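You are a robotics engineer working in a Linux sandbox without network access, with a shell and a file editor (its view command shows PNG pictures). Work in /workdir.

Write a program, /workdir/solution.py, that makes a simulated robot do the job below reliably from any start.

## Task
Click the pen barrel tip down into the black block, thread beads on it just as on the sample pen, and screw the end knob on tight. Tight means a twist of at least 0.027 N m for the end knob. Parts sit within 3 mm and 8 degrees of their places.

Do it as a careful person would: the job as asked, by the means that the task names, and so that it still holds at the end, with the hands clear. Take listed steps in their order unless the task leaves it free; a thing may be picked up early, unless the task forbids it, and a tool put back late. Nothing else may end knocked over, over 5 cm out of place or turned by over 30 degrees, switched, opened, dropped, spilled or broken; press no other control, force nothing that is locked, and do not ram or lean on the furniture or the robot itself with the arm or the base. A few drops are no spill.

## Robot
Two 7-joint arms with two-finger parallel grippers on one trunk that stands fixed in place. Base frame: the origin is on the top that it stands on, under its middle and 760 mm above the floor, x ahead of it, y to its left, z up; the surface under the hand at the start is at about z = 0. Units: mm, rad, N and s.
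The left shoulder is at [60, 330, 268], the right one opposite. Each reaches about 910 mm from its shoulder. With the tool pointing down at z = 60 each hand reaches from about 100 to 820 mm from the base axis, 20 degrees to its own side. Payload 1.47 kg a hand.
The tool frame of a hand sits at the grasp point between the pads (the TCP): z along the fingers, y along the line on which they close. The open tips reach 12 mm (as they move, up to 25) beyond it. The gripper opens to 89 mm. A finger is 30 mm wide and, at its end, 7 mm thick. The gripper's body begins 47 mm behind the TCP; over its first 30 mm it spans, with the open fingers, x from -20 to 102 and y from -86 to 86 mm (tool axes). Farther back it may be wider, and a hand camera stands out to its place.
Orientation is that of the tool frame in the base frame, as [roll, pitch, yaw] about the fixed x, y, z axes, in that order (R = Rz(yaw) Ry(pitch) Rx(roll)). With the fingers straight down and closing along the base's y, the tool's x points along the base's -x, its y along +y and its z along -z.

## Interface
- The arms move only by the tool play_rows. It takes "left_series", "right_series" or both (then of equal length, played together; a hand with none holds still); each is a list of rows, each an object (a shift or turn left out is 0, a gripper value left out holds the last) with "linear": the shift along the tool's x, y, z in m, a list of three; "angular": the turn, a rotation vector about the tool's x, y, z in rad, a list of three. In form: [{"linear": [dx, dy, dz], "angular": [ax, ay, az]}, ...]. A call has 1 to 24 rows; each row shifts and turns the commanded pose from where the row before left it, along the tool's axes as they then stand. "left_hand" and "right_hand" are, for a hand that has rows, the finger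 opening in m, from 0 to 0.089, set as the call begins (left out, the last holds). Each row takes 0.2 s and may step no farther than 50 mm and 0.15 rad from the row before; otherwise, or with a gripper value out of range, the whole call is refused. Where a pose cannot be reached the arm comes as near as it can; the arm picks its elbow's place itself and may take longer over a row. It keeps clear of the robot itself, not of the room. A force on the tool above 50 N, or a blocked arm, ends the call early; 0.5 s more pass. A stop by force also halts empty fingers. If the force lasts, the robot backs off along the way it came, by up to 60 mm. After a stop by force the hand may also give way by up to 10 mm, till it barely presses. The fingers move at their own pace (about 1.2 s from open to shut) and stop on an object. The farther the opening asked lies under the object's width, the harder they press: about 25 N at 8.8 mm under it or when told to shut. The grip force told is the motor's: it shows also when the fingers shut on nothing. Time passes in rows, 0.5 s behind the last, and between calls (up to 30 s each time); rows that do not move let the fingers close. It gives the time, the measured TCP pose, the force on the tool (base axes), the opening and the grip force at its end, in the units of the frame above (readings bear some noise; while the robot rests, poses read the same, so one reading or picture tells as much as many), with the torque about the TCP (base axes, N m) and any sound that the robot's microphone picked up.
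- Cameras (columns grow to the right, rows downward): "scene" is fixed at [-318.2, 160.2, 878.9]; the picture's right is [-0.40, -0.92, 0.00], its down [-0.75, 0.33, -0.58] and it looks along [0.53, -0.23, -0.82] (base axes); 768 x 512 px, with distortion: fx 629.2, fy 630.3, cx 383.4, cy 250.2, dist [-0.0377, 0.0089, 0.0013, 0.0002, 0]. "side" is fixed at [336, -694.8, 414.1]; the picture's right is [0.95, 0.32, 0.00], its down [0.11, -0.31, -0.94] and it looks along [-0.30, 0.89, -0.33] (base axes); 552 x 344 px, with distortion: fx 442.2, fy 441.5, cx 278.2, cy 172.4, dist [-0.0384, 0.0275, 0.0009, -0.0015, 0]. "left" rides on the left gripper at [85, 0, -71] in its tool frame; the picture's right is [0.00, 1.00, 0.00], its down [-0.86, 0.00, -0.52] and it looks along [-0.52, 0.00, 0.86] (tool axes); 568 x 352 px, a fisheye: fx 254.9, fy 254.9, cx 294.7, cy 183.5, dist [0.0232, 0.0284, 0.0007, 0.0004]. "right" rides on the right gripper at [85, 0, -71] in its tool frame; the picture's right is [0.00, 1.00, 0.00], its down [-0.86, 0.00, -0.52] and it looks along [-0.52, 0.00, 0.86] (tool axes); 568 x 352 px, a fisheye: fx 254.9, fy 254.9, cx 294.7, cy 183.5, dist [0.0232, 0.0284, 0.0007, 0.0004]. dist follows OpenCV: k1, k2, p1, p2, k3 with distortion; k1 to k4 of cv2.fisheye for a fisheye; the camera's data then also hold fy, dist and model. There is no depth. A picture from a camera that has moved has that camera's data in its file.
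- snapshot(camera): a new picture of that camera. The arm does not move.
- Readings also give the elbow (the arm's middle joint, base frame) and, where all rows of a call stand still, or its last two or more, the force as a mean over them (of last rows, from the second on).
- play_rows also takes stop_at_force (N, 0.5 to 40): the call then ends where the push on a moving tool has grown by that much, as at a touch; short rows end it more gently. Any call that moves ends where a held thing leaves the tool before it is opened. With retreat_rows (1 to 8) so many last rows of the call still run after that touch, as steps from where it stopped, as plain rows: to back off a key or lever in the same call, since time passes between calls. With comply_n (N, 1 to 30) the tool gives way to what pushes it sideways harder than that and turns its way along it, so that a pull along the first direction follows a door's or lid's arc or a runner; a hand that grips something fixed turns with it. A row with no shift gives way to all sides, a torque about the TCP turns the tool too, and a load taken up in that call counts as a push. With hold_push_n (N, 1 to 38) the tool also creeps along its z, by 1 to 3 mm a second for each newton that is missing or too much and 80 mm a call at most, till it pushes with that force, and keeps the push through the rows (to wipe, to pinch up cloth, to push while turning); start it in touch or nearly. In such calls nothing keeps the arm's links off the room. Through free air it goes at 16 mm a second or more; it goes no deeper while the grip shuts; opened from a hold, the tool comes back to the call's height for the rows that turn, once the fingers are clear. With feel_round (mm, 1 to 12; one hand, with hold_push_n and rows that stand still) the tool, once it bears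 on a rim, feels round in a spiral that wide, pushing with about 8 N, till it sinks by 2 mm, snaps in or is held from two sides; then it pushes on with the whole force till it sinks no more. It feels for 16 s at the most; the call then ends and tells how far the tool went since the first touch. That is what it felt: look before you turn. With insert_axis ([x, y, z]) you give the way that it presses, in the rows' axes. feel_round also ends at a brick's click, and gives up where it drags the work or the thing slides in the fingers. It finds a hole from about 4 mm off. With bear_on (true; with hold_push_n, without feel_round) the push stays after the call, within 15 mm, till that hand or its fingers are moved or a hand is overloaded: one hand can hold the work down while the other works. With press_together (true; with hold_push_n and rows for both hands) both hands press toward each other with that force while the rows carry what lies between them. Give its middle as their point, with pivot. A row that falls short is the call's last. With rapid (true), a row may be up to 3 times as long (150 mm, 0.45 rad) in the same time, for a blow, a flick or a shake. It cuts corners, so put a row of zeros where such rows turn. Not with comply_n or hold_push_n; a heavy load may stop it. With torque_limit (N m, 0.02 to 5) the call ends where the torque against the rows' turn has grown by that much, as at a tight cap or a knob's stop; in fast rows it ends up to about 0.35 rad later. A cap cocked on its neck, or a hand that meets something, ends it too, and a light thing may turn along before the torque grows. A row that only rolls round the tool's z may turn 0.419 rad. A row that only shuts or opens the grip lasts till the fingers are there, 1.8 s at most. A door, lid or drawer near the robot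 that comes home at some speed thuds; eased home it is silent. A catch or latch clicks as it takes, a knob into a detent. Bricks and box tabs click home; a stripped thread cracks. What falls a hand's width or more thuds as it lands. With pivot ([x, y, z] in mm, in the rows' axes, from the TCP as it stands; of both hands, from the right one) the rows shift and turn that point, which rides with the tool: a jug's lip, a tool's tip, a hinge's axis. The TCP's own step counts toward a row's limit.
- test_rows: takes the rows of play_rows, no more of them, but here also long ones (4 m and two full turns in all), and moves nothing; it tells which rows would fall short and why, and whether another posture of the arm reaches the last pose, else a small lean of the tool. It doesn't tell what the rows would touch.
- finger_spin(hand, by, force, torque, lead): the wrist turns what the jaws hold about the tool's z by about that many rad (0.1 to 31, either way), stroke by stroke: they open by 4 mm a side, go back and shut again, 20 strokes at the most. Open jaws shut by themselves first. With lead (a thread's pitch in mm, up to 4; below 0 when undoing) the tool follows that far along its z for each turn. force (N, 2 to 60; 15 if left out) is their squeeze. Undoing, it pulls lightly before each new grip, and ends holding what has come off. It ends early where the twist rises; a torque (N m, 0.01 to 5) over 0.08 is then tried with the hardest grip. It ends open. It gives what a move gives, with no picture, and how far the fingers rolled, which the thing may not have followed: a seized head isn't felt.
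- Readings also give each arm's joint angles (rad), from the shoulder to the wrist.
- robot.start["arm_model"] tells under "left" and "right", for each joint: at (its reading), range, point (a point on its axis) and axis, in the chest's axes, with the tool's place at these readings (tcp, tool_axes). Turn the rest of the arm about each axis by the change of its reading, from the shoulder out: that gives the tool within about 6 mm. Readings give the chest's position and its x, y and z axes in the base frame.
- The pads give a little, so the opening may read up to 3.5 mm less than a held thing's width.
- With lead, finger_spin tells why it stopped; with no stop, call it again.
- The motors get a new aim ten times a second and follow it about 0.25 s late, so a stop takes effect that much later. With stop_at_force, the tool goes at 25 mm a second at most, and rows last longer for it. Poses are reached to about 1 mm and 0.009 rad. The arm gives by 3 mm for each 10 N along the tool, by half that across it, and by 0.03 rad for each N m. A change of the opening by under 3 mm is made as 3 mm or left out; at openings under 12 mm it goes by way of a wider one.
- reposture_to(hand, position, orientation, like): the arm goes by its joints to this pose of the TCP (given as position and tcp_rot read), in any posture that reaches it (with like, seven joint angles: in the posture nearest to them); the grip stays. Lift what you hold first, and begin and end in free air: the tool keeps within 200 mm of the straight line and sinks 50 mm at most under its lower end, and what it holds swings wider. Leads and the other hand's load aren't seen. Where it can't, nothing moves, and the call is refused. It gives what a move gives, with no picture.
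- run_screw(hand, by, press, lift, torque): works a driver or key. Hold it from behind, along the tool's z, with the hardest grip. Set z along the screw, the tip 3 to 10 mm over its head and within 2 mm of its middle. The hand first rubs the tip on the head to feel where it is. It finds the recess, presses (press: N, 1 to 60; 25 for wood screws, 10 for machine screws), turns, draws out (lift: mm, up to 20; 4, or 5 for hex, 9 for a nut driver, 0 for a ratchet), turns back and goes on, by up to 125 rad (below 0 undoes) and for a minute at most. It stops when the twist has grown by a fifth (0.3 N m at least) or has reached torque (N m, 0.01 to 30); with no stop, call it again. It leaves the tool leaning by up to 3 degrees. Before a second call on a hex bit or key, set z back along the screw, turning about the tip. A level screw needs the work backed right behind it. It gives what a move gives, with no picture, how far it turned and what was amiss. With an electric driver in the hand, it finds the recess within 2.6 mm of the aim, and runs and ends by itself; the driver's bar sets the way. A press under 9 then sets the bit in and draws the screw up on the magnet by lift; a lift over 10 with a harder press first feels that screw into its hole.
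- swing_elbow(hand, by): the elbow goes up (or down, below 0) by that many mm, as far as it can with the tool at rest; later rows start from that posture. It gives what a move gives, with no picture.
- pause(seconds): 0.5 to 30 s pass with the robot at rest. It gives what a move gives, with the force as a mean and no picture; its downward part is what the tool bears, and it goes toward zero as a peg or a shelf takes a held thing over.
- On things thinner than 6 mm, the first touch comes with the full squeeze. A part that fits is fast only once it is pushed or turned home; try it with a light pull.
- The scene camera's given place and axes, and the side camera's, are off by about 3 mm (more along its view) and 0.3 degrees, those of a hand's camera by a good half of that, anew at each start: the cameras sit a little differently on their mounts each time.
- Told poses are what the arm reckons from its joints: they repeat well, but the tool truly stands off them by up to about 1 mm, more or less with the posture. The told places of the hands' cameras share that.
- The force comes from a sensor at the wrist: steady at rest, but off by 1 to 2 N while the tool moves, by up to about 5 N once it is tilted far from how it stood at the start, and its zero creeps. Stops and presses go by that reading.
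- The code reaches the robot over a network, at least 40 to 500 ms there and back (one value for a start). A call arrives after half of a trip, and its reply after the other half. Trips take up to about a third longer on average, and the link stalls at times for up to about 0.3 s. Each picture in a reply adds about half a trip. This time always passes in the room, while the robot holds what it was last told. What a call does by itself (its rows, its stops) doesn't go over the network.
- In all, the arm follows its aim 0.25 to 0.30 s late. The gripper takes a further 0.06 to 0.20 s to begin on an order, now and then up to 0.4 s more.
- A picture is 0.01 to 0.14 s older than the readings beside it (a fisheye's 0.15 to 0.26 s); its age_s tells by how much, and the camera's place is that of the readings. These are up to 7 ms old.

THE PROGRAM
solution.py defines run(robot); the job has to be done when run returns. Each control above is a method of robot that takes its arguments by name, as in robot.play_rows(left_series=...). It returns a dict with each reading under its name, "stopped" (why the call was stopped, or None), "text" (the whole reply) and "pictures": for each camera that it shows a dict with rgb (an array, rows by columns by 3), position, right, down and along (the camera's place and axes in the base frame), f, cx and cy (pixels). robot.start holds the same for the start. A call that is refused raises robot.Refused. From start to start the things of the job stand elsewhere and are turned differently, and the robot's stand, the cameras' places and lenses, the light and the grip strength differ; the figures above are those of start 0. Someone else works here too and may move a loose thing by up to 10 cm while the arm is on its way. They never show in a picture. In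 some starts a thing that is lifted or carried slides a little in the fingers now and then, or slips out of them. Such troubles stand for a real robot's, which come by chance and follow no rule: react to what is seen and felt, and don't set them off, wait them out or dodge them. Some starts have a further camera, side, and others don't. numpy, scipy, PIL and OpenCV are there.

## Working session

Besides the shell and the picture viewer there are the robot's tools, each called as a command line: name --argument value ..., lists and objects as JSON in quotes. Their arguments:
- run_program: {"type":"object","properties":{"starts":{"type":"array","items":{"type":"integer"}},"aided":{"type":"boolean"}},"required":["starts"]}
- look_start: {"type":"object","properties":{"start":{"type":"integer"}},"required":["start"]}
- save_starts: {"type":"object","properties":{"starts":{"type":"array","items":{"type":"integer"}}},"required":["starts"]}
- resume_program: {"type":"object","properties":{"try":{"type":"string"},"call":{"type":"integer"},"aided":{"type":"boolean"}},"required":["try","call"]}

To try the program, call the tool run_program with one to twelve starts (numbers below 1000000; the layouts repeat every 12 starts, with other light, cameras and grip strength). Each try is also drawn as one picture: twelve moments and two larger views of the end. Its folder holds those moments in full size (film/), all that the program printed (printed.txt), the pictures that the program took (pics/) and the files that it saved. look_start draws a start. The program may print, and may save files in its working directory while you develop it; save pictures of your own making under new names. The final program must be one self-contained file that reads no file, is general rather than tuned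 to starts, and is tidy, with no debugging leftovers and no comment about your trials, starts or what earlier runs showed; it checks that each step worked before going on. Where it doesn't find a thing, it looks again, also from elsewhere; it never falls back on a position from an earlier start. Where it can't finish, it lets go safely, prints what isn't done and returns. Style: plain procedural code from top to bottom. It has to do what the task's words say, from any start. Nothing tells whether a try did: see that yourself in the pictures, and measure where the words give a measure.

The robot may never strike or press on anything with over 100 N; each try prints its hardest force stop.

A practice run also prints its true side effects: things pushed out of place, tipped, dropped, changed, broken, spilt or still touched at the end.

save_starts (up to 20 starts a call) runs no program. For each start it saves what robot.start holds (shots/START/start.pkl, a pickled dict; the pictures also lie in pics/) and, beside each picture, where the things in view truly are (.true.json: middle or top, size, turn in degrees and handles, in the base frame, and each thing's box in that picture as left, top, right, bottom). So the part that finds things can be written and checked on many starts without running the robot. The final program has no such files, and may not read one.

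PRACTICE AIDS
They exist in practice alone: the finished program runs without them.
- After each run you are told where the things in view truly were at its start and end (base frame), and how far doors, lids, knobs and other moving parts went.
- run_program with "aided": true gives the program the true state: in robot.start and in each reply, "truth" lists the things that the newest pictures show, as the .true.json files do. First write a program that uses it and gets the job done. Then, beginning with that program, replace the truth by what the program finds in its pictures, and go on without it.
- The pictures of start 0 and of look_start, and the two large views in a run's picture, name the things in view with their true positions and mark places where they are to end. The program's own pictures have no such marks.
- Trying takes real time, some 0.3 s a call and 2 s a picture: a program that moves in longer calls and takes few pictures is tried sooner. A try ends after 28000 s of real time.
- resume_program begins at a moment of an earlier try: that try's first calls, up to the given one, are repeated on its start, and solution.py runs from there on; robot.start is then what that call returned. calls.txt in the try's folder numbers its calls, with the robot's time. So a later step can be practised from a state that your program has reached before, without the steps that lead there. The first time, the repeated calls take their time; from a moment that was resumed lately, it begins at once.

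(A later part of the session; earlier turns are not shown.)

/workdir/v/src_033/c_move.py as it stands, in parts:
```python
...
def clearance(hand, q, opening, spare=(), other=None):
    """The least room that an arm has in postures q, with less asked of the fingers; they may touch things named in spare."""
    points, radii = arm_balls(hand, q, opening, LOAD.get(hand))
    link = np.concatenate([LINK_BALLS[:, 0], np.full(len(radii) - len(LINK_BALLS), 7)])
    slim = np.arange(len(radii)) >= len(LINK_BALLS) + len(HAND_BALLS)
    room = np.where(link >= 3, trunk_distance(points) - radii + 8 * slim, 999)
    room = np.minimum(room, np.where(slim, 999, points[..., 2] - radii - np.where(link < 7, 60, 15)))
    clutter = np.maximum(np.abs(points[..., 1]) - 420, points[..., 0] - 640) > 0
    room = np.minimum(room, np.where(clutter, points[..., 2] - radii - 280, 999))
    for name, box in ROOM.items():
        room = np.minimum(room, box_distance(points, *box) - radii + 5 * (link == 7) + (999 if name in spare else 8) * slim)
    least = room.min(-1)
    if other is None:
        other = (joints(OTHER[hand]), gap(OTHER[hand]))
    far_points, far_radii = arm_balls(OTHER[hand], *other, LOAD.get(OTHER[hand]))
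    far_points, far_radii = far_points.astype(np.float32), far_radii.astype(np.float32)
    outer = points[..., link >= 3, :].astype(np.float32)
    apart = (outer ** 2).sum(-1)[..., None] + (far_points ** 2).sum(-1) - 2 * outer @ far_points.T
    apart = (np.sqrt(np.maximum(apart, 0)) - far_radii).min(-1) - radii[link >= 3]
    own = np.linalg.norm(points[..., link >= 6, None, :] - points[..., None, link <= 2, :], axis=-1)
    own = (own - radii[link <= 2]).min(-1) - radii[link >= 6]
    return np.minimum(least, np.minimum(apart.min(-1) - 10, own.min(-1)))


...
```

run_program --starts '[180,181,182,183,184,185,186,187,188,189,190,191]' --aided true

```text
start 180: the program ran to its end; ended at 1633 s after 1046 calls; force stops 0; side effects: none; picture: runs/034_start180/film.png
truly, at the start (base frame, mm): steel pen block middle [164.0, 2.0, 24.0], turned -104.0 degrees; round bead middle [79.0, 159.0, 12.0], turned -94.0 degrees; spacer bead middle [42.0, 246.0, 9.0], turned -94.0 degrees; round bead middle [125.0, 198.0, 12.0], turned -94.0 degrees; spacer bead middle [33.0, 121.0, 9.0], turned -94.0 degrees; round bead middle [85.0, 243.0, 12.0], turned -94.0 degrees; spacer bead middle [122.0, 156.0, 9.0], turned -94.0 degrees; round bead middle [39.0, 204.0, 12.0], turned -94.0 degrees; spacer bead middle [76.0, 117.0, 9.0], turned -94.0 degrees; round bead middle [118.0, 114.0, 12.0], turned -94.0 degrees; pen barrel middle [93.0, -114.0, 20.0], turned -144.0 degrees; end knob middle [82.0, 201.0, 13.0], turned -94.0 degrees; beaded pen middle [481.0, 70.0, 13.0], turned -108.0 degrees; rainbow slider bag middle [550.0, 50.0, 7.0], turned -90.0 degrees; mesh gift bag middle [499.0, 43.0, 1.0], turned -90.0 degrees; satin pouch middle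 [461.0, 30.0, 2.0], turned -90.0 degrees
truly, at the end (base frame, mm): steel pen block middle [164.0, 2.0, 24.0], turned -104.0 degrees; round bead middle [166.0, 2.0, 103.0], turned -118.0 degrees; spacer bead middle [-36.0, 455.0, 3.0], turned 80.0 degrees; round bead middle [165.0, 3.0, 120.0], turned 37.0 degrees; spacer bead middle [166.0, 3.0, 128.0], turned -148.0 degrees; round bead middle [166.0, 3.0, 136.0], turned -33.0 degrees; spacer bead middle [166.0, 3.0, 144.0], turned -109.0 degrees; round bead middle [166.0, 3.0, 153.0], turned 7.0 degrees; spacer bead middle [166.0, 3.0, 112.0], turned -157.0 degrees; round bead middle [119.0, 114.0, 12.0], turned -94.0 degrees; pen barrel middle [165.0, 2.0, 96.0], turned 135.0 degrees; end knob middle [82.0, 201.0, 13.0], turned -94.0 degrees; rubber stamp middle [480.0, 550.0, 39.0], turned -80.0 degrees; ink pad middle [460.0, 680.0, 8.0], turned -90.0 degrees; filled resin mould middle [505.0, -450.0, 7.0], turned -90.0 degrees; badge blank middle [640.0, 590.0, 3.0], turned -90.0 degrees
truly, parts that move: flamingo pencil pouch flap turns from 0 (shut) to 40 (open) degrees: -0 at the start, -0 to -0 on the way, -0 at the end; flamingo pencil pouch zip slider slides from 0 (shut) to 209 (open) mm: 0 at the start, 0 to 0 on the way, 0 at the end; mesh zip pouch flap turns from 0 (shut) to 40 (open) degrees: -0 at the start, -0 to -0 on the way, -0 at the end; postal scale tare button slides from 0 (shut) to 2 (open) mm: -0 at the start, -0 to -0 on the way, -0 at the end; badge press lever turns from -80 (shut) to 6 (open) degrees: -80 at the start, -80 to -80 on the way, -80 at the end

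start 181: the program ran to its end; ended at 1180 s after 602 calls; force stops 0; side effects: none; picture: runs/034_start181/film.png
truly, at the start (base frame, mm): steel pen block middle [103.0, 18.0, 24.0], turned -94.0 degrees; round bead middle [85.0, 149.0, 12.0], turned -87.0 degrees; spacer bead middle [39.0, 231.0, 9.0], turned -87.0 degrees; round bead middle [126.0, 193.0, 12.0], turned -87.0 degrees; spacer bead middle [44.0, 105.0, 9.0], turned -87.0 degrees; round bead middle [82.0, 233.0, 12.0], turned -87.0 degrees; spacer bead middle [128.0, 151.0, 9.0], turned -87.0 degrees; round bead middle [40.0, 189.0, 12.0], turned -87.0 degrees; spacer bead middle [87.0, 107.0, 9.0], turned -87.0 degrees; round bead middle [130.0, 109.0, 12.0], turned -87.0 degrees; pen barrel middle [90.0, -115.0, 20.0], turned 179.0 degrees; end knob middle [83.0, 191.0, 13.0], turned -87.0 degrees; beaded pen middle [481.0, 70.0, 13.0], turned -108.0 degrees; flamingo pencil pouch zip slider middle [396.0, 169.0, 25.0], slid to 0.0 (shut 0.0, open 209.0); wrapped leopard purse middle [402.0, 138.0, 12.0], turned -90.0 degrees; satin pouch middle [461.0, 30.0, 2.0], turned -90.0 degrees
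truly, at the end (base frame, mm): steel pen block middle [103.0, 18.0, 24.0], turned -94.0 degrees; round bead middle [102.0, 19.0, 103.0], turned -44.0 degrees; spacer bead middle [102.0, 19.0, 161.0], turned -174.0 degrees; round bead middle [102.0, 19.0, 120.0], turned -103.0 degrees; spacer bead middle [102.0, 19.0, 128.0], turned -96.0 degrees; round bead middle [102.0, 20.0, 136.0], turned -170.0 degrees; spacer bead middle [102.0, 19.0, 144.0], turned -120.0 degrees; round bead middle [102.0, 19.0, 152.0], turned -41.0 degrees; spacer bead middle [102.0, 19.0, 112.0], turned -58.0 degrees; round bead middle [102.0, 20.0, 169.0], turned -149.0 degrees; pen barrel middle [103.0, 19.0, 96.0], turned 146.0 degrees; end knob middle [102.0, 20.0, 183.0], turned 50.0 degrees; rubber stamp middle [480.0, 550.0, 39.0], turned -80.0 degrees; ink pad middle [460.0, 680.0, 8.0], turned -90.0 degrees; filled resin mould middle [505.0, -450.0, 7.0], turned -90.0 degrees; postal scale middle [310.0, -510.0, 9.0], turned -90.0 degrees
truly, parts that move: flamingo pencil pouch zip slider slides from 0 (shut) to 209 (open) mm: 0 at the start, 0 to 0 on the way, 0 at the end; flamingo pencil pouch flap turns from 0 (shut) to 40 (open) degrees: -0 at the start, -0 to -0 on the way, -0 at the end; badge press lever turns from -80 (shut) to 6 (open) degrees: -80 at the start, -80 to -80 on the way, -80 at the end; postal scale tare button slides from 0 (shut) to 2 (open) mm: -0 at the start, -0 to -0 on the way, -0 at the end; mesh zip pouch flap turns from 0 (shut) to 40 (open) degrees: -0 at the start, -0 to -0 on the way, -0 at the end; mesh zip pouch zip slider slides from 0 (shut) to 181 (open) mm: 0 at the start, 0 to 0 on the way, 0 at the end

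start 182: the program ran to its end; ended at 1728 s after 1102 calls; force stops 0; side effects: none; picture: runs/034_start182/film.png
truly, at the start (base frame, mm): steel pen block middle [90.0, -77.0, 24.0], turned -90.0 degrees; round bead middle [22.0, 130.0, 12.0], turned -95.0 degrees; spacer bead middle [-13.0, 218.0, 9.0], turned -95.0 degrees; round bead middle [69.0, 168.0, 12.0], turned -95.0 degrees; spacer bead middle [-24.0, 92.0, 9.0], turned -95.0 degrees; round bead middle [30.0, 214.0, 12.0], turned -95.0 degrees; spacer bead middle [65.0, 126.0, 9.0], turned -95.0 degrees; round bead middle [-17.0, 176.0, 12.0], turned -95.0 degrees; spacer bead middle [19.0, 88.0, 9.0], turned -95.0 degrees; round bead middle [61.0, 84.0, 12.0], turned -95.0 degrees; pen barrel middle [79.0, -187.0, 20.0], turned -160.0 degrees; end knob middle [26.0, 172.0, 13.0], turned -95.0 degrees; beaded pen middle [431.0, 20.0, 13.0], turned -108.0 degrees; blossom lanyard middle [484.0, 65.0, 6.0], turned -90.0 degrees; rainbow slider bag middle [500.0, 0.0, 7.0], turned -90.0 degrees; macrame kit middle [485.0, 147.0, 16.0], turned -90.0 degrees
truly, at the end (base frame, mm): steel pen block middle [90.0, -78.0, 24.0], turned -90.0 degrees; round bead middle [90.0, -77.0, 103.0], turned -106.0 degrees; spacer bead middle [91.0, -77.0, 112.0], turned 59.0 degrees; round bead middle [90.0, -77.0, 120.0], turned -114.0 degrees; spacer bead middle [91.0, -77.0, 144.0], turned 22.0 degrees; round bead middle [90.0, -76.0, 136.0], turned -26.0 degrees; spacer bead middle [90.0, -76.0, 128.0], turned -126.0 degrees; round bead middle [91.0, -77.0, 152.0], turned -112.0 degrees; spacer bead middle [91.0, -76.0, 161.0], turned -144.0 degrees; round bead middle [61.0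, 85.0, 12.0], turned -95.0 degrees; pen barrel middle [90.0, -77.0, 95.0], turned 149.0 degrees; end knob middle [26.0, 172.0, 13.0], turned -95.0 degrees; rubber stamp middle [430.0, 500.0, 39.0], turned -80.0 degrees; ink pad middle [410.0, 630.0, 8.0], turned -90.0 degrees; filled resin mould middle [455.0, -500.0, 7.0], turned -90.0 degrees; badge blank middle [590.0, 540.0, 3.0], turned -90.0 degrees
truly, parts that move: badge press lever turns from -80 (shut) to 6 (open) degrees: -80 at the start, -80 to -80 on the way, -80 at the end; flamingo pencil pouch flap turns from 0 (shut) to 40 (open) degrees: -0 at the start, -0 to -0 on the way, -0 at the end; flamingo pencil pouch zip slider slides from 0 (shut) to 209 (open) mm: 0 at the start, 0 to 0 on the way, 0 at the end; stapler arm turns from 0 (shut) to 9 (open) degrees: -0 at the start, -0 to -0 on the way, -0 at the end; badge press die slide slides from 0 (shut) to 85 (open) mm: 85 at the start, 85 to 85 on the way, 85 at the end

start 183: the program ran to its end; ended at 838 s after 482 calls; force stops 0; side effects: none; picture: runs/034_start183/film.png
truly, at the start (base frame, mm): steel pen block middle [103.0, -61.0, 24.0], turned -74.0 degrees; round bead middle [19.0, 135.0, 12.0], turned -91.0 degrees; spacer bead middle [-23.0, 219.0, 9.0], turned -91.0 degrees; round bead middle [63.0, 176.0, 12.0], turned -91.0 degrees; spacer bead middle [-25.0, 93.0, 9.0], turned -91.0 degrees; round bead middle [20.0, 219.0, 12.0], turned -91.0 degrees; spacer bead middle [62.0, 134.0, 9.0], turned -91.0 degrees; round bead middle [-23.0, 177.0, 12.0], turned -91.0 degrees; spacer bead middle [18.0, 93.0, 9.0], turned -91.0 degrees; round bead middle [61.0, 92.0, 12.0], turned -91.0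 degrees; pen barrel middle [-39.0, -155.0, 20.0], turned 147.0 degrees; end knob middle [20.0, 177.0, 13.0], turned -91.0 degrees; beaded pen middle [431.0, 20.0, 13.0], turned -108.0 degrees; rainbow slider bag middle [500.0, 0.0, 7.0], turned -90.0 degrees; blossom lanyard middle [484.0, 65.0, 6.0], turned -90.0 degrees; small envelope middle [530.0, 79.0, 5.0], turned -90.0 degrees
truly, at the end (base frame, mm): steel pen block middle [103.0, -61.0, 24.0], turned -74.0 degrees; round bead middle [103.0, -59.0, 103.0], turned -65.0 degrees; spacer bead middle [103.0, -60.0, 112.0], turned 177.0 degrees; round bead middle [104.0, -59.0, 120.0], turned -121.0 degrees; spacer bead middle [104.0, -59.0, 144.0], turned -105.0 degrees; round bead middle [103.0, -59.0, 136.0], turned -18.0 degrees; spacer bead middle [104.0, -59.0, 128.0], turned -138.0 degrees; round bead middle [104.0, -59.0, 152.0], turned -108.0 degrees; spacer bead middle [104.0, -59.0, 161.0], turned -112.0 degrees; round bead middle [104.0, -59.0, 169.0], turned -103.0 degrees; pen barrel middle [103.0, -60.0, 96.0], turned 165.0 degrees; end knob middle [104.0, -59.0, 183.0], turned -104.0 degrees; badge press lever middle [772.0, 630.0, 250.0], turned to -80.0 degrees (shut -80.0, open 6.0); rubber stamp middle [430.0, 500.0, 39.0], turned -80.0 degrees; ink pad middle [410.0, 630.0, 8.0], turned -90.0 degrees; filled resin mould middle [455.0, -500.0, 7.0], turned -90.0 degrees
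truly, parts that move: badge press lever turns from -80 (shut) to 6 (open) degrees: -80 at the start, -80 to -80 on the way, -80 at the end; flamingo pencil pouch flap turns from 0 (shut) to 40 (open) degrees: -0 at the start, -0 to -0 on the way, -0 at the end; flamingo pencil pouch zip slider slides from 0 (shut) to 209 (open) mm: 0 at the start, 0 to 0 on the way, 0 at the end; stapler arm turns from 0 (shut) to 9 (open) degrees: -0 at the start, -0 to -0 on the way, -0 at the end; mesh zip pouch zip slider slides from 0 (shut) to 181 (open) mm: 0 at the start, 0 to 0 on the way, 0 at the end

start 184: the program ran to its end; ended at 820 s after 497 calls; force stops 0; side effects: none; picture: runs/034_start184/film.png
truly, at the start (base frame, mm): steel pen block middle [159.0, -9.0, 24.0], turned -110.0 degrees; round bead middle [59.0, 150.0, 12.0], turned -72.0 degrees; spacer bead middle [-9.0, 216.0, 9.0], turned -72.0 degrees; round bead middle [86.0, 203.0, 12.0], turned -72.0 degrees; spacer bead middle [31.0, 96.0, 9.0], turned -72.0 degrees; round bead middle [32.0, 230.0, 12.0], turned -72.0 degrees; spacer bead middle [100.0, 163.0, 9.0], turned -72.0 degrees; round bead middle [5.0, 176.0, 12.0], turned -72.0 degrees; spacer bead middle [72.0, 110.0, 9.0], turned -72.0 degrees; round bead middle [113.0, 124.0, 12.0], turned -72.0 degrees; pen barrel middle [90.0, -124.0, 20.0], turned 148.0 degrees; end knob middle [45.0, 190.0, 13.0], turned -72.0 degrees; rubber stamp middle [480.0, 550.0, 39.0], turned -80.0 degrees; ink pad middle [460.0, 680.0, 8.0], turned -90.0 degrees; small eraser middle [421.0, 289.0, 5.0], turned -17.0 degrees; order card middle [270.0, 610.0, 0.0], turned -86.0 degrees
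truly, at the end (base frame, mm): steel pen block middle [159.0, -9.0, 24.0], turned -110.0 degrees; round bead middle [158.0, -8.0, 103.0], turned -113.0 degrees; spacer bead middle [159.0, -8.0, 161.0], turned 164.0 degrees; round bead middle [159.0, -9.0, 120.0], turned -21.0 degrees; spacer bead middle [159.0, -8.0, 144.0], turned -129.0 degrees; round bead middle [158.0, -8.0, 136.0], turned -159.0 degrees; spacer bead middle [158.0, -8.0, 128.0], turned -101.0 degrees; round bead middle [159.0, -7.0, 152.0], turned -82.0 degrees; spacer bead middle [159.0, -9.0, 112.0], turned -95.0 degrees; round bead middle [159.0, -7.0, 169.0], turned -131.0 degrees; pen barrel middle [159.0, -9.0, 96.0], turned 130.0 degrees; end knob middle [159.0, -8.0, 183.0], turned -26.0 degrees; rubber stamp middle [480.0, 550.0, 39.0], turned -80.0 degrees; ink pad middle [460.0, 680.0, 8.0], turned -90.0 degrees; filled resin mould middle [505.0, -450.0, 7.0], turned -90.0 degrees; badge blank middle [640.0, 590.0, 3.0], turned -90.0 degrees
truly, parts that move: flamingo pencil pouch flap turns from 0 (shut) to 40 (open) degrees: -0 at the start, -0 to -0 on the way, -0 at the end; badge press lever turns from -80 (shut) to 6 (open) degrees: -80 at the start, -80 to -80 on the way, -80 at the end; flamingo pencil pouch zip slider slides from 0 (shut) to 209 (open) mm: 0 at the start, 0 to 0 on the way, 0 at the end; mesh zip pouch flap turns from 0 (shut) to 40 (open) degrees: -0 at the start, -0 to -0 on the way, -0 at the end

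start 185: the program ran to its end; ended at 803 s after 460 calls; force stops 0; side effects: none; picture: runs/034_start185/film.png
truly, at the start (base frame, mm): steel pen block middle [107.0, -65.0, 24.0], turned -107.0 degrees; round bead middle [6.0, 131.0, 12.0], turned -93.0 degrees; spacer bead middle [-33.0, 217.0, 9.0], turned -93.0 degrees; round bead middle [51.0, 171.0, 12.0], turned -93.0 degrees; spacer bead middle [-39.0, 92.0, 9.0], turned -93.0 degrees; round bead middle [10.0, 215.0, 12.0], turned -93.0 degrees; spacer bead middle [49.0, 129.0, 9.0], turned -93.0 degrees; round bead middle [-35.0, 175.0, 12.0], turned -93.0 degrees; spacer bead middle [4.0, 89.0, 9.0], turned -93.0 degrees; round bead middle [47.0, 87.0, 12.0], turned -93.0 degrees; pen barrel middle [40.0, -167.0, 20.0], turned -164.0 degrees; end knob middle [8.0, 173.0, 13.0], turned -93.0 degrees; rubber stamp middle [430.0, 500.0, 39.0], turned -80.0 degrees; ink pad middle [410.0, 630.0, 8.0], turned -90.0 degrees; flamingo pencil pouch zip slider middle [346.0, 119.0, 25.0], slid to 0.0 (shut 0.0, open 209.0); sample pen middle [152.0, 90.0, 100.0], turned -90.0 degrees
truly, at the end (base frame, mm): steel pen block middle [107.0, -65.0, 24.0], turned -107.0 degrees; round bead middle [107.0, -65.0, 103.0], turned -75.0 degrees; spacer bead middle [107.0, -64.0, 112.0], turned -100.0 degrees; round bead middle [107.0, -64.0, 120.0], turned -119.0 degrees; spacer bead middle [107.0, -64.0, 144.0], turned 85.0 degrees; round bead middle [107.0, -64.0, 136.0], turned -26.0 degrees; spacer bead middle [107.0, -64.0, 128.0], turned -117.0 degrees; round bead middle [107.0, -64.0, 152.0], turned 156.0 degrees; spacer bead middle [107.0, -64.0, 161.0], turned -159.0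 degrees; round bead middle [107.0, -64.0, 169.0], turned -142.0 degrees; pen barrel middle [107.0, -65.0, 96.0], turned -170.0 degrees; end knob middle [107.0, -64.0, 183.0], turned -94.0 degrees; badge press lever middle [772.0, 630.0, 250.0], turned to -80.0 degrees (shut -80.0, open 6.0); rubber stamp middle [430.0, 500.0, 39.0], turned -80.0 degrees; ink pad middle [410.0, 630.0, 8.0], turned -90.0 degrees; filled resin mould middle [455.0, -500.0, 7.0], turned -90.0 degrees
truly, parts that move: flamingo pencil pouch zip slider slides from 0 (shut) to 209 (open) mm: 0 at the start, 0 to 0 on the way, 0 at the end; badge press lever turns from -80 (shut) to 6 (open) degrees: -80 at the start, -80 to -80 on the way, -80 at the end; flamingo pencil pouch flap turns from 0 (shut) to 40 (open) degrees: -0 at the start, -0 to -0 on the way, -0 at the end; stapler arm turns from 0 (shut) to 9 (open) degrees: -0 at the start, -0 to -0 on the way, -0 at the end; mesh zip pouch flap turns from 0 (shut) to 40 (open) degrees: -0 at the start, -0 to -0 on the way, -0 at the end

start 186: the program ran to its end; ended at 1123 s after 687 calls; force stops 0; side effects: none; picture: runs/034_start186/film.png
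truly, at the start (base frame, mm): steel pen block middle [108.0, 11.0, 24.0], turned -89.0 degrees; round bead middle [55.0, 155.0, 12.0], turned -101.0 degrees; spacer bead middle [29.0, 245.0, 9.0], turned -101.0 degrees; round bead middle [105.0, 187.0, 12.0], turned -101.0 degrees; spacer bead middle [4.0, 122.0, 9.0], turned -101.0 degrees; round bead middle [71.0, 237.0, 12.0], turned -101.0 degrees; spacer bead middle [97.0, 146.0, 9.0], turned -101.0 degrees; round bead middle [21.0, 204.0, 12.0], turned -101.0 degrees; spacer bead middle [47.0, 113.0, 9.0], turned -101.0 degrees; round bead middle [89.0, 105.0, 12.0], turned -101.0 degrees; pen barrel middle [142.0, -113.0, 20.0], turned 155.0 degrees; end knob middle [63.0, 196.0, 13.0], turned -101.0 degrees; sample pen middle [202.0, 140.0, 100.0], turned -90.0 degrees; flamingo pencil pouch flap middle [340.0, 72.0, 13.0], turned to -0.0 degrees (shut 0.0, open 40.0); flamingo pencil pouch zip slider middle [396.0, 169.0, 25.0], slid to 0.0 (shut 0.0, open 209.0); gem painting kit middle [417.0, 11.0, 10.0], turned -90.0 degrees
truly, at the end (base frame, mm): steel pen block middle [108.0, 11.0, 24.0], turned -89.0 degrees; round bead middle [108.0, 11.0, 103.0], turned -77.0 degrees; spacer bead middle [108.0, 11.0, 161.0], turned 90.0 degrees; round bead middle [108.0, 11.0, 120.0], turned 28.0 degrees; spacer bead middle [108.0, 11.0, 144.0], turned 118.0 degrees; round bead middle [108.0, 11.0, 136.0], turned -155.0 degrees; spacer bead middle [108.0, 10.0, 128.0], turned -152.0 degrees; round bead middle [108.0, 11.0, 152.0], turned 100.0 degrees; spacer bead middle [108.0, 11.0, 112.0], turned -126.0 degrees; round bead middle [109.0, 11.0, 169.0], turned 134.0 degrees; pen barrel middle [108.0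, 11.0, 96.0], turned 140.0 degrees; end knob middle [108.0, 11.0, 183.0], turned -59.0 degrees; rubber stamp middle [480.0, 550.0, 39.0], turned -80.0 degrees; ink pad middle [460.0, 680.0, 8.0], turned -90.0 degrees; filled resin mould middle [505.0, -450.0, 7.0], turned -90.0 degrees; postal scale middle [310.0, -510.0, 9.0], turned -90.0 degrees
truly, parts that move: flamingo pencil pouch flap turns from 0 (shut) to 40 (open) degrees: -0 at the start, -0 to -0 on the way, -0 at the end; flamingo pencil pouch zip slider slides from 0 (shut) to 209 (open) mm: 0 at the start, 0 to 0 on the way, 0 at the end; badge press lever turns from -80 (shut) to 6 (open) degrees: -80 at the start, -80 to -80 on the way, -80 at the end; postal scale tare button slides from 0 (shut) to 2 (open) mm: -0 at the start, -0 to -0 on the way, -0 at the end; mesh zip pouch flap turns from 0 (shut) to 40 (open) degrees: -0 at the start, -0 to -0 on the way, -0 at the end

start 187: the program ran to its end; ended at 730 s after 455 calls; force stops 0; side effects: none; picture: runs/034_start187/film.png
truly, at the start (base frame, mm): steel pen block middle [166.0, 9.0, 24.0], turned -105.0 degrees; round bead middle [19.0, 138.0, 12.0], turned -82.0 degrees; spacer bead middle [-35.0, 215.0, 9.0], turned -82.0 degrees; round bead middle [56.0, 185.0, 12.0], turned -82.0 degrees; spacer bead middle [-18.0, 91.0, 9.0], turned -82.0 degrees; round bead middle [7.0, 221.0, 12.0], turned -82.0 degrees; spacer bead middle [61.0, 144.0, 9.0], turned -82.0 degrees; round bead middle [-29.0, 174.0, 12.0], turned -82.0 degrees; spacer bead middle [24.0, 96.0, 9.0], turned -82.0 degrees; round bead middle [67.0, 102.0, 12.0], turned -82.0 degrees; pen barrel middle [43.0, -113.0, 20.0],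 turned 160.0 degrees; end knob middle [13.0, 180.0, 13.0], turned -82.0 degrees; rubber stamp middle [480.0, 550.0, 39.0], turned -80.0 degrees; beaded pen middle [481.0, 70.0, 13.0], turned -108.0 degrees; gem painting kit middle [417.0, 11.0, 10.0], turned -90.0 degrees; satin pouch middle [461.0, 30.0, 2.0], turned -90.0 degrees
truly, at the end (base frame, mm): steel pen block middle [166.0, 8.0, 24.0], turned -104.0 degrees; round bead middle [165.0, 10.0, 103.0], turned -70.0 degrees; spacer bead middle [165.0, 10.0, 112.0], turned -78.0 degrees; round bead middle [165.0, 10.0, 120.0], turned -33.0 degrees; spacer bead middle [165.0, 11.0, 144.0], turned 157.0 degrees; round bead middle [165.0, 10.0, 136.0], turned -24.0 degrees; spacer bead middle [165.0, 10.0, 128.0], turned -131.0 degrees; round bead middle [166.0, 11.0, 152.0], turned 153.0 degrees; spacer bead middle [165.0, 11.0, 161.0], turned -114.0 degrees; round bead middle [165.0, 11.0, 169.0], turned -114.0 degrees; pen barrel middle [166.0, 9.0, 96.0], turned 134.0 degrees; end knob middle [166.0, 10.0, 183.0], turned -101.0 degrees; rubber stamp middle [480.0, 550.0, 39.0], turned -80.0 degrees; ink pad middle [460.0, 680.0, 8.0], turned -90.0 degrees; filled resin mould middle [505.0, -450.0, 7.0], turned -90.0 degrees; postal scale middle [310.0, -510.0, 9.0], turned -90.0 degrees
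truly, parts that move: flamingo pencil pouch flap turns from 0 (shut) to 40 (open) degrees: -0 at the start, -0 to -0 on the way, -0 at the end; flamingo pencil pouch zip slider slides from 0 (shut) to 209 (open) mm: 0 at the start, 0 to 0 on the way, 0 at the end; badge press lever turns from -80 (shut) to 6 (open) degrees: -80 at the start, -80 to -80 on the way, -80 at the end; mesh zip pouch zip slider slides from 0 (shut) to 181 (open) mm: 0 at the start, 0 to 0 on the way, 0 at the end; mesh zip pouch flap turns from 0 (shut) to 40 (open) degrees: -0 at the start, -0 to -0 on the way, -0 at the end; stapler arm turns from 0 (shut) to 9 (open) degrees: -0 at the start, -0 to -0 on the way, -0 at the end

start 188: the program ran to its end; ended at 753 s after 450 calls; force stops 0; side effects: none; picture: runs/034_start188/film.png
truly, at the start (base frame, mm): steel pen block middle [139.0, 5.0, 24.0], turned -119.0 degrees; round bead middle [34.0, 138.0, 12.0], turned -86.0 degrees; spacer bead middle [-15.0, 218.0, 9.0], turned -86.0 degrees; round bead middle [74.0, 183.0, 12.0], turned -86.0 degrees; spacer bead middle [-5.0, 93.0, 9.0], turned -86.0 degrees; round bead middle [28.0, 222.0, 12.0], turned -86.0 degrees; spacer bead middle [77.0, 141.0, 9.0], turned -86.0 degrees; round bead middle [-12.0, 177.0, 12.0], turned -86.0 degrees; spacer bead middle [37.0, 96.0, 9.0], turned -86.0 degrees; round bead middle [80.0, 100.0, 12.0], turned -86.0 degrees; pen barrel middle [40.0, -93.0, 20.0], turned -176.0 degrees; end knob middle [31.0, 180.0, 13.0], turned -86.0 degrees; sample pen middle [202.0, 140.0, 100.0], turned -90.0 degrees; flamingo pencil pouch flap middle [340.0, 72.0, 13.0], turned to -0.0 degrees (shut 0.0, open 40.0); gem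 painting kit middle [417.0, 11.0, 10.0], turned -90.0 degrees; beaded pen middle [481.0, 70.0, 13.0], turned -108.0 degrees
truly, at the end (base frame, mm): steel pen block middle [139.0, 5.0, 24.0], turned -119.0 degrees; round bead middle [139.0, 6.0, 103.0], turned -149.0 degrees; spacer bead middle [139.0, 6.0, 112.0], turned 166.0 degrees; round bead middle [139.0, 6.0, 120.0], turned -44.0 degrees; spacer bead middle [139.0, 7.0, 144.0], turned -128.0 degrees; round bead middle [138.0, 6.0, 136.0], turned 51.0 degrees; spacer bead middle [138.0, 7.0, 128.0], turned -106.0 degrees; round bead middle [139.0, 7.0, 152.0], turned -104.0 degrees; spacer bead middle [139.0, 7.0, 161.0], turned -113.0 degrees; round bead middle [139.0, 7.0, 169.0], turned 138.0 degrees; pen barrel middle [139.0, 6.0, 96.0], turned 179.0 degrees; end knob middle [139.0, 6.0, 183.0], turned -88.0 degrees; rubber stamp middle [480.0, 550.0, 39.0], turned -80.0 degrees; ink pad middle [460.0, 680.0, 8.0], turned -90.0 degrees; filled resin mould middle [505.0, -450.0, 7.0], turned -90.0 degrees; postal scale middle [310.0, -510.0, 9.0], turned -90.0 degrees
truly, parts that move: flamingo pencil pouch flap turns from 0 (shut) to 40 (open) degrees: -0 at the start, -0 to -0 on the way, -0 at the end; flamingo pencil pouch zip slider slides from 0 (shut) to 209 (open) mm: 0 at the start, 0 to 0 on the way, 0 at the end; badge press lever turns from -80 (shut) to 6 (open) degrees: -80 at the start, -80 to -80 on the way, -80 at the end; mesh zip pouch zip slider slides from 0 (shut) to 181 (open) mm: 0 at the start, 0 to 0 on the way, 0 at the end; mesh zip pouch flap turns from 0 (shut) to 40 (open) degrees: -0 at the start, -0 to -0 on the way, -0 at the end

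start 189: the program ran to its end; ended at 642 s after 389 calls; force stops 0; side effects: none; picture: runs/034_start189/film.png
truly, at the start (base frame, mm): steel pen block middle [168.0, -3.0, 24.0], turned -99.0 degrees; round bead middle [61.0, 136.0, 12.0], turned -76.0 degrees; spacer bead middle [-1.0, 207.0, 9.0], turned -76.0 degrees; round bead middle [92.0, 187.0, 12.0], turned -76.0 degrees; spacer bead middle [29.0, 85.0, 9.0], turned -76.0 degrees; round bead middle [40.0, 218.0, 12.0], turned -76.0 degrees; spacer bead middle [103.0, 147.0, 9.0], turned -76.0 degrees; round bead middle [9.0, 167.0, 12.0], turned -76.0 degrees; spacer bead middle [71.0, 96.0, 9.0], turned -76.0 degrees; round bead middle [113.0, 106.0, 12.0], turned -76.0 degrees; pen barrel middle [129.0, -106.0, 20.0], turned 177.0 degrees; end knob middle [51.0, 177.0, 13.0], turned -76.0 degrees; sample pen middle [202.0, 140.0, 100.0], turned -90.0 degrees; flamingo pencil pouch flap middle [340.0, 72.0, 13.0], turned to -0.0 degrees (shut 0.0, open 40.0); gem painting kit middle [417.0, 11.0, 10.0], turned -90.0 degrees; beaded pen middle [481.0, 70.0, 13.0], turned -108.0 degrees
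truly, at the end (base frame, mm): steel pen block middle [168.0, -3.0, 24.0], turned -99.0 degrees; round bead middle [168.0, -3.0, 103.0], turned -51.0 degrees; spacer bead middle [168.0, -3.0, 112.0], turned -98.0 degrees; round bead middle [168.0, -3.0, 120.0], turned -24.0 degrees; spacer bead middle [169.0, -3.0, 144.0], turned -108.0 degrees; round bead middle [168.0, -3.0, 136.0], turned -27.0 degrees; spacer bead middle [168.0, -3.0, 128.0], turned -5.0 degrees; round bead middle [168.0, -3.0, 152.0], turned -118.0 degrees; spacer bead middle [169.0, -3.0, 161.0], turned -28.0 degrees; round bead middle [168.0, -3.0, 169.0], turned -69.0 degrees; pen barrel middle [168.0, -3.0, 96.0], turned 137.0 degrees; end knob middle [168.0, -3.0, 183.0], turned -80.0 degrees; rubber stamp middle [480.0, 550.0, 39.0], turned -80.0 degrees; ink pad middle [460.0, 680.0, 8.0], turned -90.0 degrees; filled resin mould middle [505.0, -450.0, 7.0], turned -90.0 degrees; badge blank middle [640.0, 590.0, 3.0], turned -90.0 degrees
truly, parts that move: flamingo pencil pouch flap turns from 0 (shut) to 40 (open) degrees: -0 at the start, -0 to -0 on the way, -0 at the end; flamingo pencil pouch zip slider slides from 0 (shut) to 209 (open) mm: 0 at the start, 0 to 0 on the way, 0 at the end; badge press lever turns from -80 (shut) to 6 (open) degrees: -80 at the start, -80 to -80 on the way, -80 at the end; mesh zip pouch flap turns from 0 (shut) to 40 (open) degrees: -0 at the start, -0 to -0 on the way, -0 at the end

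start 190: the program ran to its end; ended at 1080 s after 629 calls; force stops 0; side effects: none; picture: runs/034_start190/film.png
truly, at the start (base frame, mm): steel pen block middle [143.0, -21.0, 24.0], turned -102.0 degrees; round bead middle [36.0, 138.0, 12.0], turned -78.0 degrees; spacer bead middle [-23.0, 212.0, 9.0], turned -78.0 degrees; round bead middle [70.0, 188.0, 12.0], turned -78.0 degrees; spacer bead middle [3.0, 88.0, 9.0], turned -78.0 degrees; round bead middle [19.0, 220.0, 12.0], turned -78.0 degrees; spacer bead middle [79.0, 147.0, 9.0], turned -78.0 degrees; round bead middle [-14.0, 171.0, 12.0], turned -78.0 degrees; spacer bead middle [45.0, 97.0, 9.0], turned -78.0 degrees; round bead middle [87.0, 106.0, 12.0], turned -78.0 degrees; pen barrel middle [111.0, -119.0, 20.0], turned -162.0 degrees; end knob middle [28.0, 179.0, 13.0], turned -78.0 degrees; beaded pen middle [481.0, 70.0, 13.0], turned -108.0 degrees; flamingo pencil pouch zip slider middle [396.0, 169.0, 25.0], slid to 0.0 (shut 0.0, open 209.0); satin pouch middle [461.0, 30.0, 2.0], turned -90.0 degrees; wrapped leopard purse middle [402.0, 138.0, 12.0], turned -90.0 degrees
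truly, at the end (base frame, mm): steel pen block middle [143.0, -22.0, 24.0], turned -101.0 degrees; round bead middle [144.0, -21.0, 103.0], turned -70.0 degrees; spacer bead middle [144.0, -21.0, 112.0], turned 147.0 degrees; round bead middle [145.0, -21.0, 120.0], turned -10.0 degrees; spacer bead middle [145.0, -21.0, 144.0], turned -166.0 degrees; round bead middle [144.0, -21.0, 136.0], turned 73.0 degrees; spacer bead middle [145.0, -21.0, 128.0], turned -120.0 degrees; round bead middle [145.0, -21.0, 152.0], turned -116.0 degrees; spacer bead middle [145.0, -21.0, 161.0], turned -111.0 degrees; round bead middle [145.0, -21.0, 169.0], turned -120.0 degrees; pen barrel middle [144.0, -22.0, 96.0], turned 138.0 degrees; end knob middle [145.0, -22.0, 183.0], turned -94.0 degrees; rubber stamp middle [480.0, 550.0, 39.0], turned -80.0 degrees; ink pad middle [460.0, 680.0, 8.0], turned -90.0 degrees; filled resin mould middle [505.0, -450.0, 7.0], turned -90.0 degrees; badge blank middle [640.0, 590.0, 3.0], turned -90.0 degrees
truly, parts that move: flamingo pencil pouch zip slider slides from 0 (shut) to 209 (open) mm: 0 at the start, 0 to 0 on the way, 0 at the end; flamingo pencil pouch flap turns from 0 (shut) to 40 (open) degrees: -0 at the start, -0 to -0 on the way, -0 at the end; badge press lever turns from -80 (shut) to 6 (open) degrees: -80 at the start, -80 to -80 on the way, -80 at the end; mesh zip pouch flap turns from 0 (shut) to 40 (open) degrees: -0 at the start, -0 to -0 on the way, -0 at the end; mesh zip pouch zip slider slides from 0 (shut) to 181 (open) mm: 0 at the start, 0 to 0 on the way, 0 at the end

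start 191: the program ran to its end; ended at 812 s after 441 calls; force stops 0; side effects: none; picture: runs/034_start191/film.png
truly, at the start (base frame, mm): steel pen block middle [163.0, 11.0, 24.0], turned -101.0 degrees; round bead middle [35.0, 149.0, 12.0], turned -83.0 degrees; spacer bead middle [-18.0, 227.0, 9.0], turned -83.0 degrees; round bead middle [73.0, 196.0, 12.0], turned -83.0 degrees; spacer bead middle [-3.0, 102.0, 9.0], turned -83.0 degrees; round bead middle [25.0, 232.0, 12.0], turned -83.0 degrees; spacer bead middle [78.0, 154.0, 9.0], turned -83.0 degrees; round bead middle [-13.0, 186.0, 12.0], turned -83.0 degrees; spacer bead middle [40.0, 107.0, 9.0], turned -83.0 degrees; round bead middle [83.0, 112.0, 12.0], turned -83.0 degrees; pen barrel middle [54.0, -120.0, 20.0], turned -174.0 degrees; end knob middle [30.0, 191.0, 13.0], turned -83.0 degrees; sample pen middle [202.0, 140.0, 100.0], turned -90.0 degrees; flamingo pencil pouch flap middle [340.0, 72.0, 13.0], turned to -0.0 degrees (shut 0.0, open 40.0); gem painting kit middle [417.0, 11.0, 10.0], turned -90.0 degrees; flamingo pencil pouch zip slider middle [396.0, 169.0, 25.0], slid to 0.0 (shut 0.0, open 209.0)
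truly, at the end (base frame, mm): steel pen block middle [163.0, 11.0, 24.0], turned -101.0 degrees; round bead middle [162.0, 12.0, 103.0], turned -62.0 degrees; spacer bead middle [160.0, 12.0, 161.0], turned 82.0 degrees; round bead middle [161.0, 12.0, 120.0], turned -31.0 degrees; spacer bead middle [161.0, 13.0, 144.0], turned -159.0 degrees; round bead middle [161.0, 13.0, 136.0], turned -168.0 degrees; spacer bead middle [162.0, 12.0, 128.0], turned -132.0 degrees; round bead middle [161.0, 13.0, 152.0], turned -100.0 degrees; spacer bead middle [162.0, 12.0, 112.0], turned -111.0 degrees; round bead middle [160.0, 13.0, 169.0], turned -127.0 degrees; pen barrel middle [162.0, 12.0, 96.0], turned 139.0 degrees; end knob middle [161.0, 13.0, 183.0], turned -35.0 degrees; rubber stamp middle [480.0, 550.0, 39.0], turned -80.0 degrees; ink pad middle [460.0, 680.0, 8.0], turned -90.0 degrees; filled resin mould middle [505.0, -450.0, 7.0], turned -90.0 degrees; postal scale middle [310.0, -510.0, 9.0], turned -90.0 degrees
truly, parts that move: flamingo pencil pouch flap turns from 0 (shut) to 40 (open) degrees: -0 at the start, -0 to -0 on the way, -0 at the end; flamingo pencil pouch zip slider slides from 0 (shut) to 209 (open) mm: 0 at the start, 0 to 0 on the way, 0 at the end; badge press lever turns from -80 (shut) to 6 (open) degrees: -80 at the start, -80 to -80 on the way, -80 at the end; mesh zip pouch zip slider slides from 0 (shut) to 181 (open) mm: 0 at the start, 0 to 0 on the way, 0 at the end; mesh zip pouch flap turns from 0 (shut) to 40 (open) degrees: -0 at the start, -0 to -0 on the way, -0 at the end
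```

```bash
cd /workdir; grep -E 'fetch|rake|carry|closer|no handling|unreach|SLIP|Not|Done|CRASH| grip |felt|on\?|put ' runs/034_start180/log.txt | sed 's/np.float32//g; s/np.float64//g; s/array//g' | cut -c1-190 | awk '$1>480' | head -40; echo; grep -E 'fetch|rake|carry|closer|no handling|unreach|SLIP|Not|Done|CRASH| grip |felt|on\?|put ' runs/034_start182/log.txt | sed 's/np.float32//g; s/np.float64//g; s/array//g'| cut -c1-190 | awk '$1>400' | head -50
```

```text
 482.0 fetch round [ 38.7  204.89   6.  ] ((2.175219), ([0., 0., 1.])) attempt 0
 495.6 grip 16.00 floor 0.00 now 0.20 [ 0.1 -0.4 -0.2]
 521.5 on? round 1.75
 523.7 fetch spacer [ 42.18 247.     6.  ] ((2.7283735), ([0., 0., 1.])) attempt 0
 523.7 rake right [ 42.18 247.     6.  ] [ -8.28 -30.91   0.  ]
 550.7 drift 0.27 room 35 for 36 rake_out [ 1.92  0.44 -0.42  2.4  -0.5  -0.34  2.12]
 560.5 raked [ -7.18 -31.34  -1.02] [ 2.3 -1.1  3.3] None
 593.9 shot 48 look_closer
 597.0 closer [ 36.72 226.9    6.  ] ((([ 36.33, 226.67,   8.75]), (2.524423), ([0., 0., 1.])), (0.3418963), (2.221570700407028), 'TRUE space [36.0, 226.0, 9.0] off [ 0.3  0.7 -0.2] tilt 0')
 597.0 fetch spacer [ 36.33 226.67   6.  ] ((2.524423), ([0., 0., 1.])) attempt 1
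 597.0 carry out right (20, 11.5) put lean 20 [ 36.33 226.67   6.  ] [0. 0. 1.]
 620.7 grip 0.00 floor 0.18 now 1.88 [ 0.7 -1.2  0. ]
 692.5 shot 56 look_closer
 695.7 closer [ 53.23 229.11   6.  ] ((([ 53.23, 229.88,   8.75]), (2.4712498), ([0., 0., 1.])), (0.28784794), (2.320835381746292), 'TRUE space [54.0, 229.0, 9.0] off [-0.8  0.9 -0.2] tilt 0
 695.7 fetch spacer [ 53.23 229.88   6.  ] ((2.4712498), ([0., 0., 1.])) attempt 2
 695.7 carry out right (-45, -13) put lean -45 [ 53.23 229.88   6.  ] [0. 0. 1.]
 719.3 grip 12.30 floor 0.02 now 0.22 [ 1.8 -0.4  0.6]
 731.8 SLIP [-171.8  252.6  567.5] stopped (right hand): the held thing left the tool; the commanded pose is now the measured one
Not done: threading the beads, screwing the knob on tight. Reason: the next part (spacer) cannot be found or taken.

 425.0 shot 39 look_closer
 435.3 shot 40 look_closer
 441.1 shot 41 look_closer
 443.6 closer [-24.76  98.12   6.  ] ((([-24.76,  97.74,   8.75]), (2.4607906), ([0., 0., 1.])), (0.8742778), (0.9849963945647081), 'TRUE space [-24.0, 98.0, 9.0] off [-0.8 -0.3 -0.2] tilt 0
 443.6 fetch spacer [-24.76  97.74   6.  ] ((2.4607906), ([0., 0., 1.])) attempt 1
 443.6 carry out right (12, 11) put lean 12 [-24.76  97.74   6.  ] [0. 0. 1.]
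 463.0 grip 11.90 floor 0.13 now 0.03 [ 0.9 -0.2 -0.3]
 467.7 put [ 51.01 135.94   6.83]
 535.8 shot 49 look_closer
 542.2 shot 50 look_closer
 548.3 shot 51 look_closer
 551.1 closer [ 52.34 136.23   6.  ] ((([ 51.04, 136.08,   8.75]), (1.9859719), ([0., 0., 1.])), (0.71339333), (0.42664950403074425), 'TRUE space [51.0, 136.0, 9.0] off [ 0.   0.1 -0.2] tilt
 551.1 fetch spacer [ 51.04 136.08   6.  ] ((1.9859719), ([0., 0., 1.])) attempt 2
 563.4 grip 11.90 floor 0.20 now 0.20 [ 0.2 -0.6 -0.4]
 578.1 on? spacer 0.38
 580.2 fetch round [-17.29 176.17   6.  ] ((2.5435524), ([0., 0., 1.])) attempt 0
 592.0 grip 15.50 floor 0.00 now 0.30 [ 0.4 -0.8  0.6]
 606.9 on? round 1.75
 608.9 fetch spacer [18.39 88.82  6.  ] ((2.8061857), ([0., 0., 1.])) attempt 0
 620.5 grip 13.00 floor 0.20 now 0.30 [ 0.7 -0.5  0.3]
 634.5 on? spacer 0.18
 642.9 felt False 5.20 of 5.50 seen False
 691.7 shot 66 look_closer
 694.8 closer [-25.49 244.25   0.  ] None
 746.6 closer [-112.7    11.16    0.  ] ((([-119.11,   10.7 ,    5.98]), (1.7059474), ([-0.77,  0.  ,  0.64])), (1.8405907), (0.10172691196203232), 'TRUE round [61.0, 85.0, 12.0] off [-180.1
 746.6 fetch spacer [-119.11   10.7     0.  ] ((1.7059474), ([-0.77,  0.  ,  0.64])) attempt 1
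 746.6 carry out right (-35, -12.5) put lean 15.00 [-119.11   10.7     0.  ] [-0.77  0.    0.64]
1259.7 shot 127 look_closer
1268.3 shot 128 look_closer
1278.1 shot 129 look_closer
1280.6 closer [178.29 112.34  48.  ] None
1339.5 closer [-121.09  -12.      0.  ] ((([-121.09,  -12.  ,    5.98]), (1.6858733), ([-0.  , -0.77,  0.64])), (1.3893273), (0.10736672207713127), 'TRUE round [61.0, 85.0, 12.0] off [-182.1
1339.5 fetch spacer [-121.09  -12.      0.  ] ((1.6858733), ([-0.  , -0.77,  0.64])) attempt 9
1339.5 carry out right (-45, -13) put lean 5.00 [-121.09  -12.      0.  ] [-0.   -0.77  0.64]
1457.3 closer [-114.76   -9.21    0.  ] ((([-118.29,   -8.1 ,    5.98]), (1.5988367), ([-0.77,  0.  ,  0.64])), (1.9093843), (0.30544716119766235), 'TRUE round [61.0, 85.0, 12.0] off [-179.3
1457.3 fetch spacer [-118.29   -8.1     0.  ] ((1.5988367), ([-0.77,  0.  ,  0.64])) attempt 10
1457.3 carry out right (-35, -12.5) put lean 15.00 [-118.29   -8.1     0.  ] [-0.77  0.    0.64]
1502.9 grip 0.00 floor 0.22 now 0.12 [0.  0.4 0.2]
Not done: threading the beads, screwing the knob on tight. Reason: the next part (spacer) cannot be found or taken.
```

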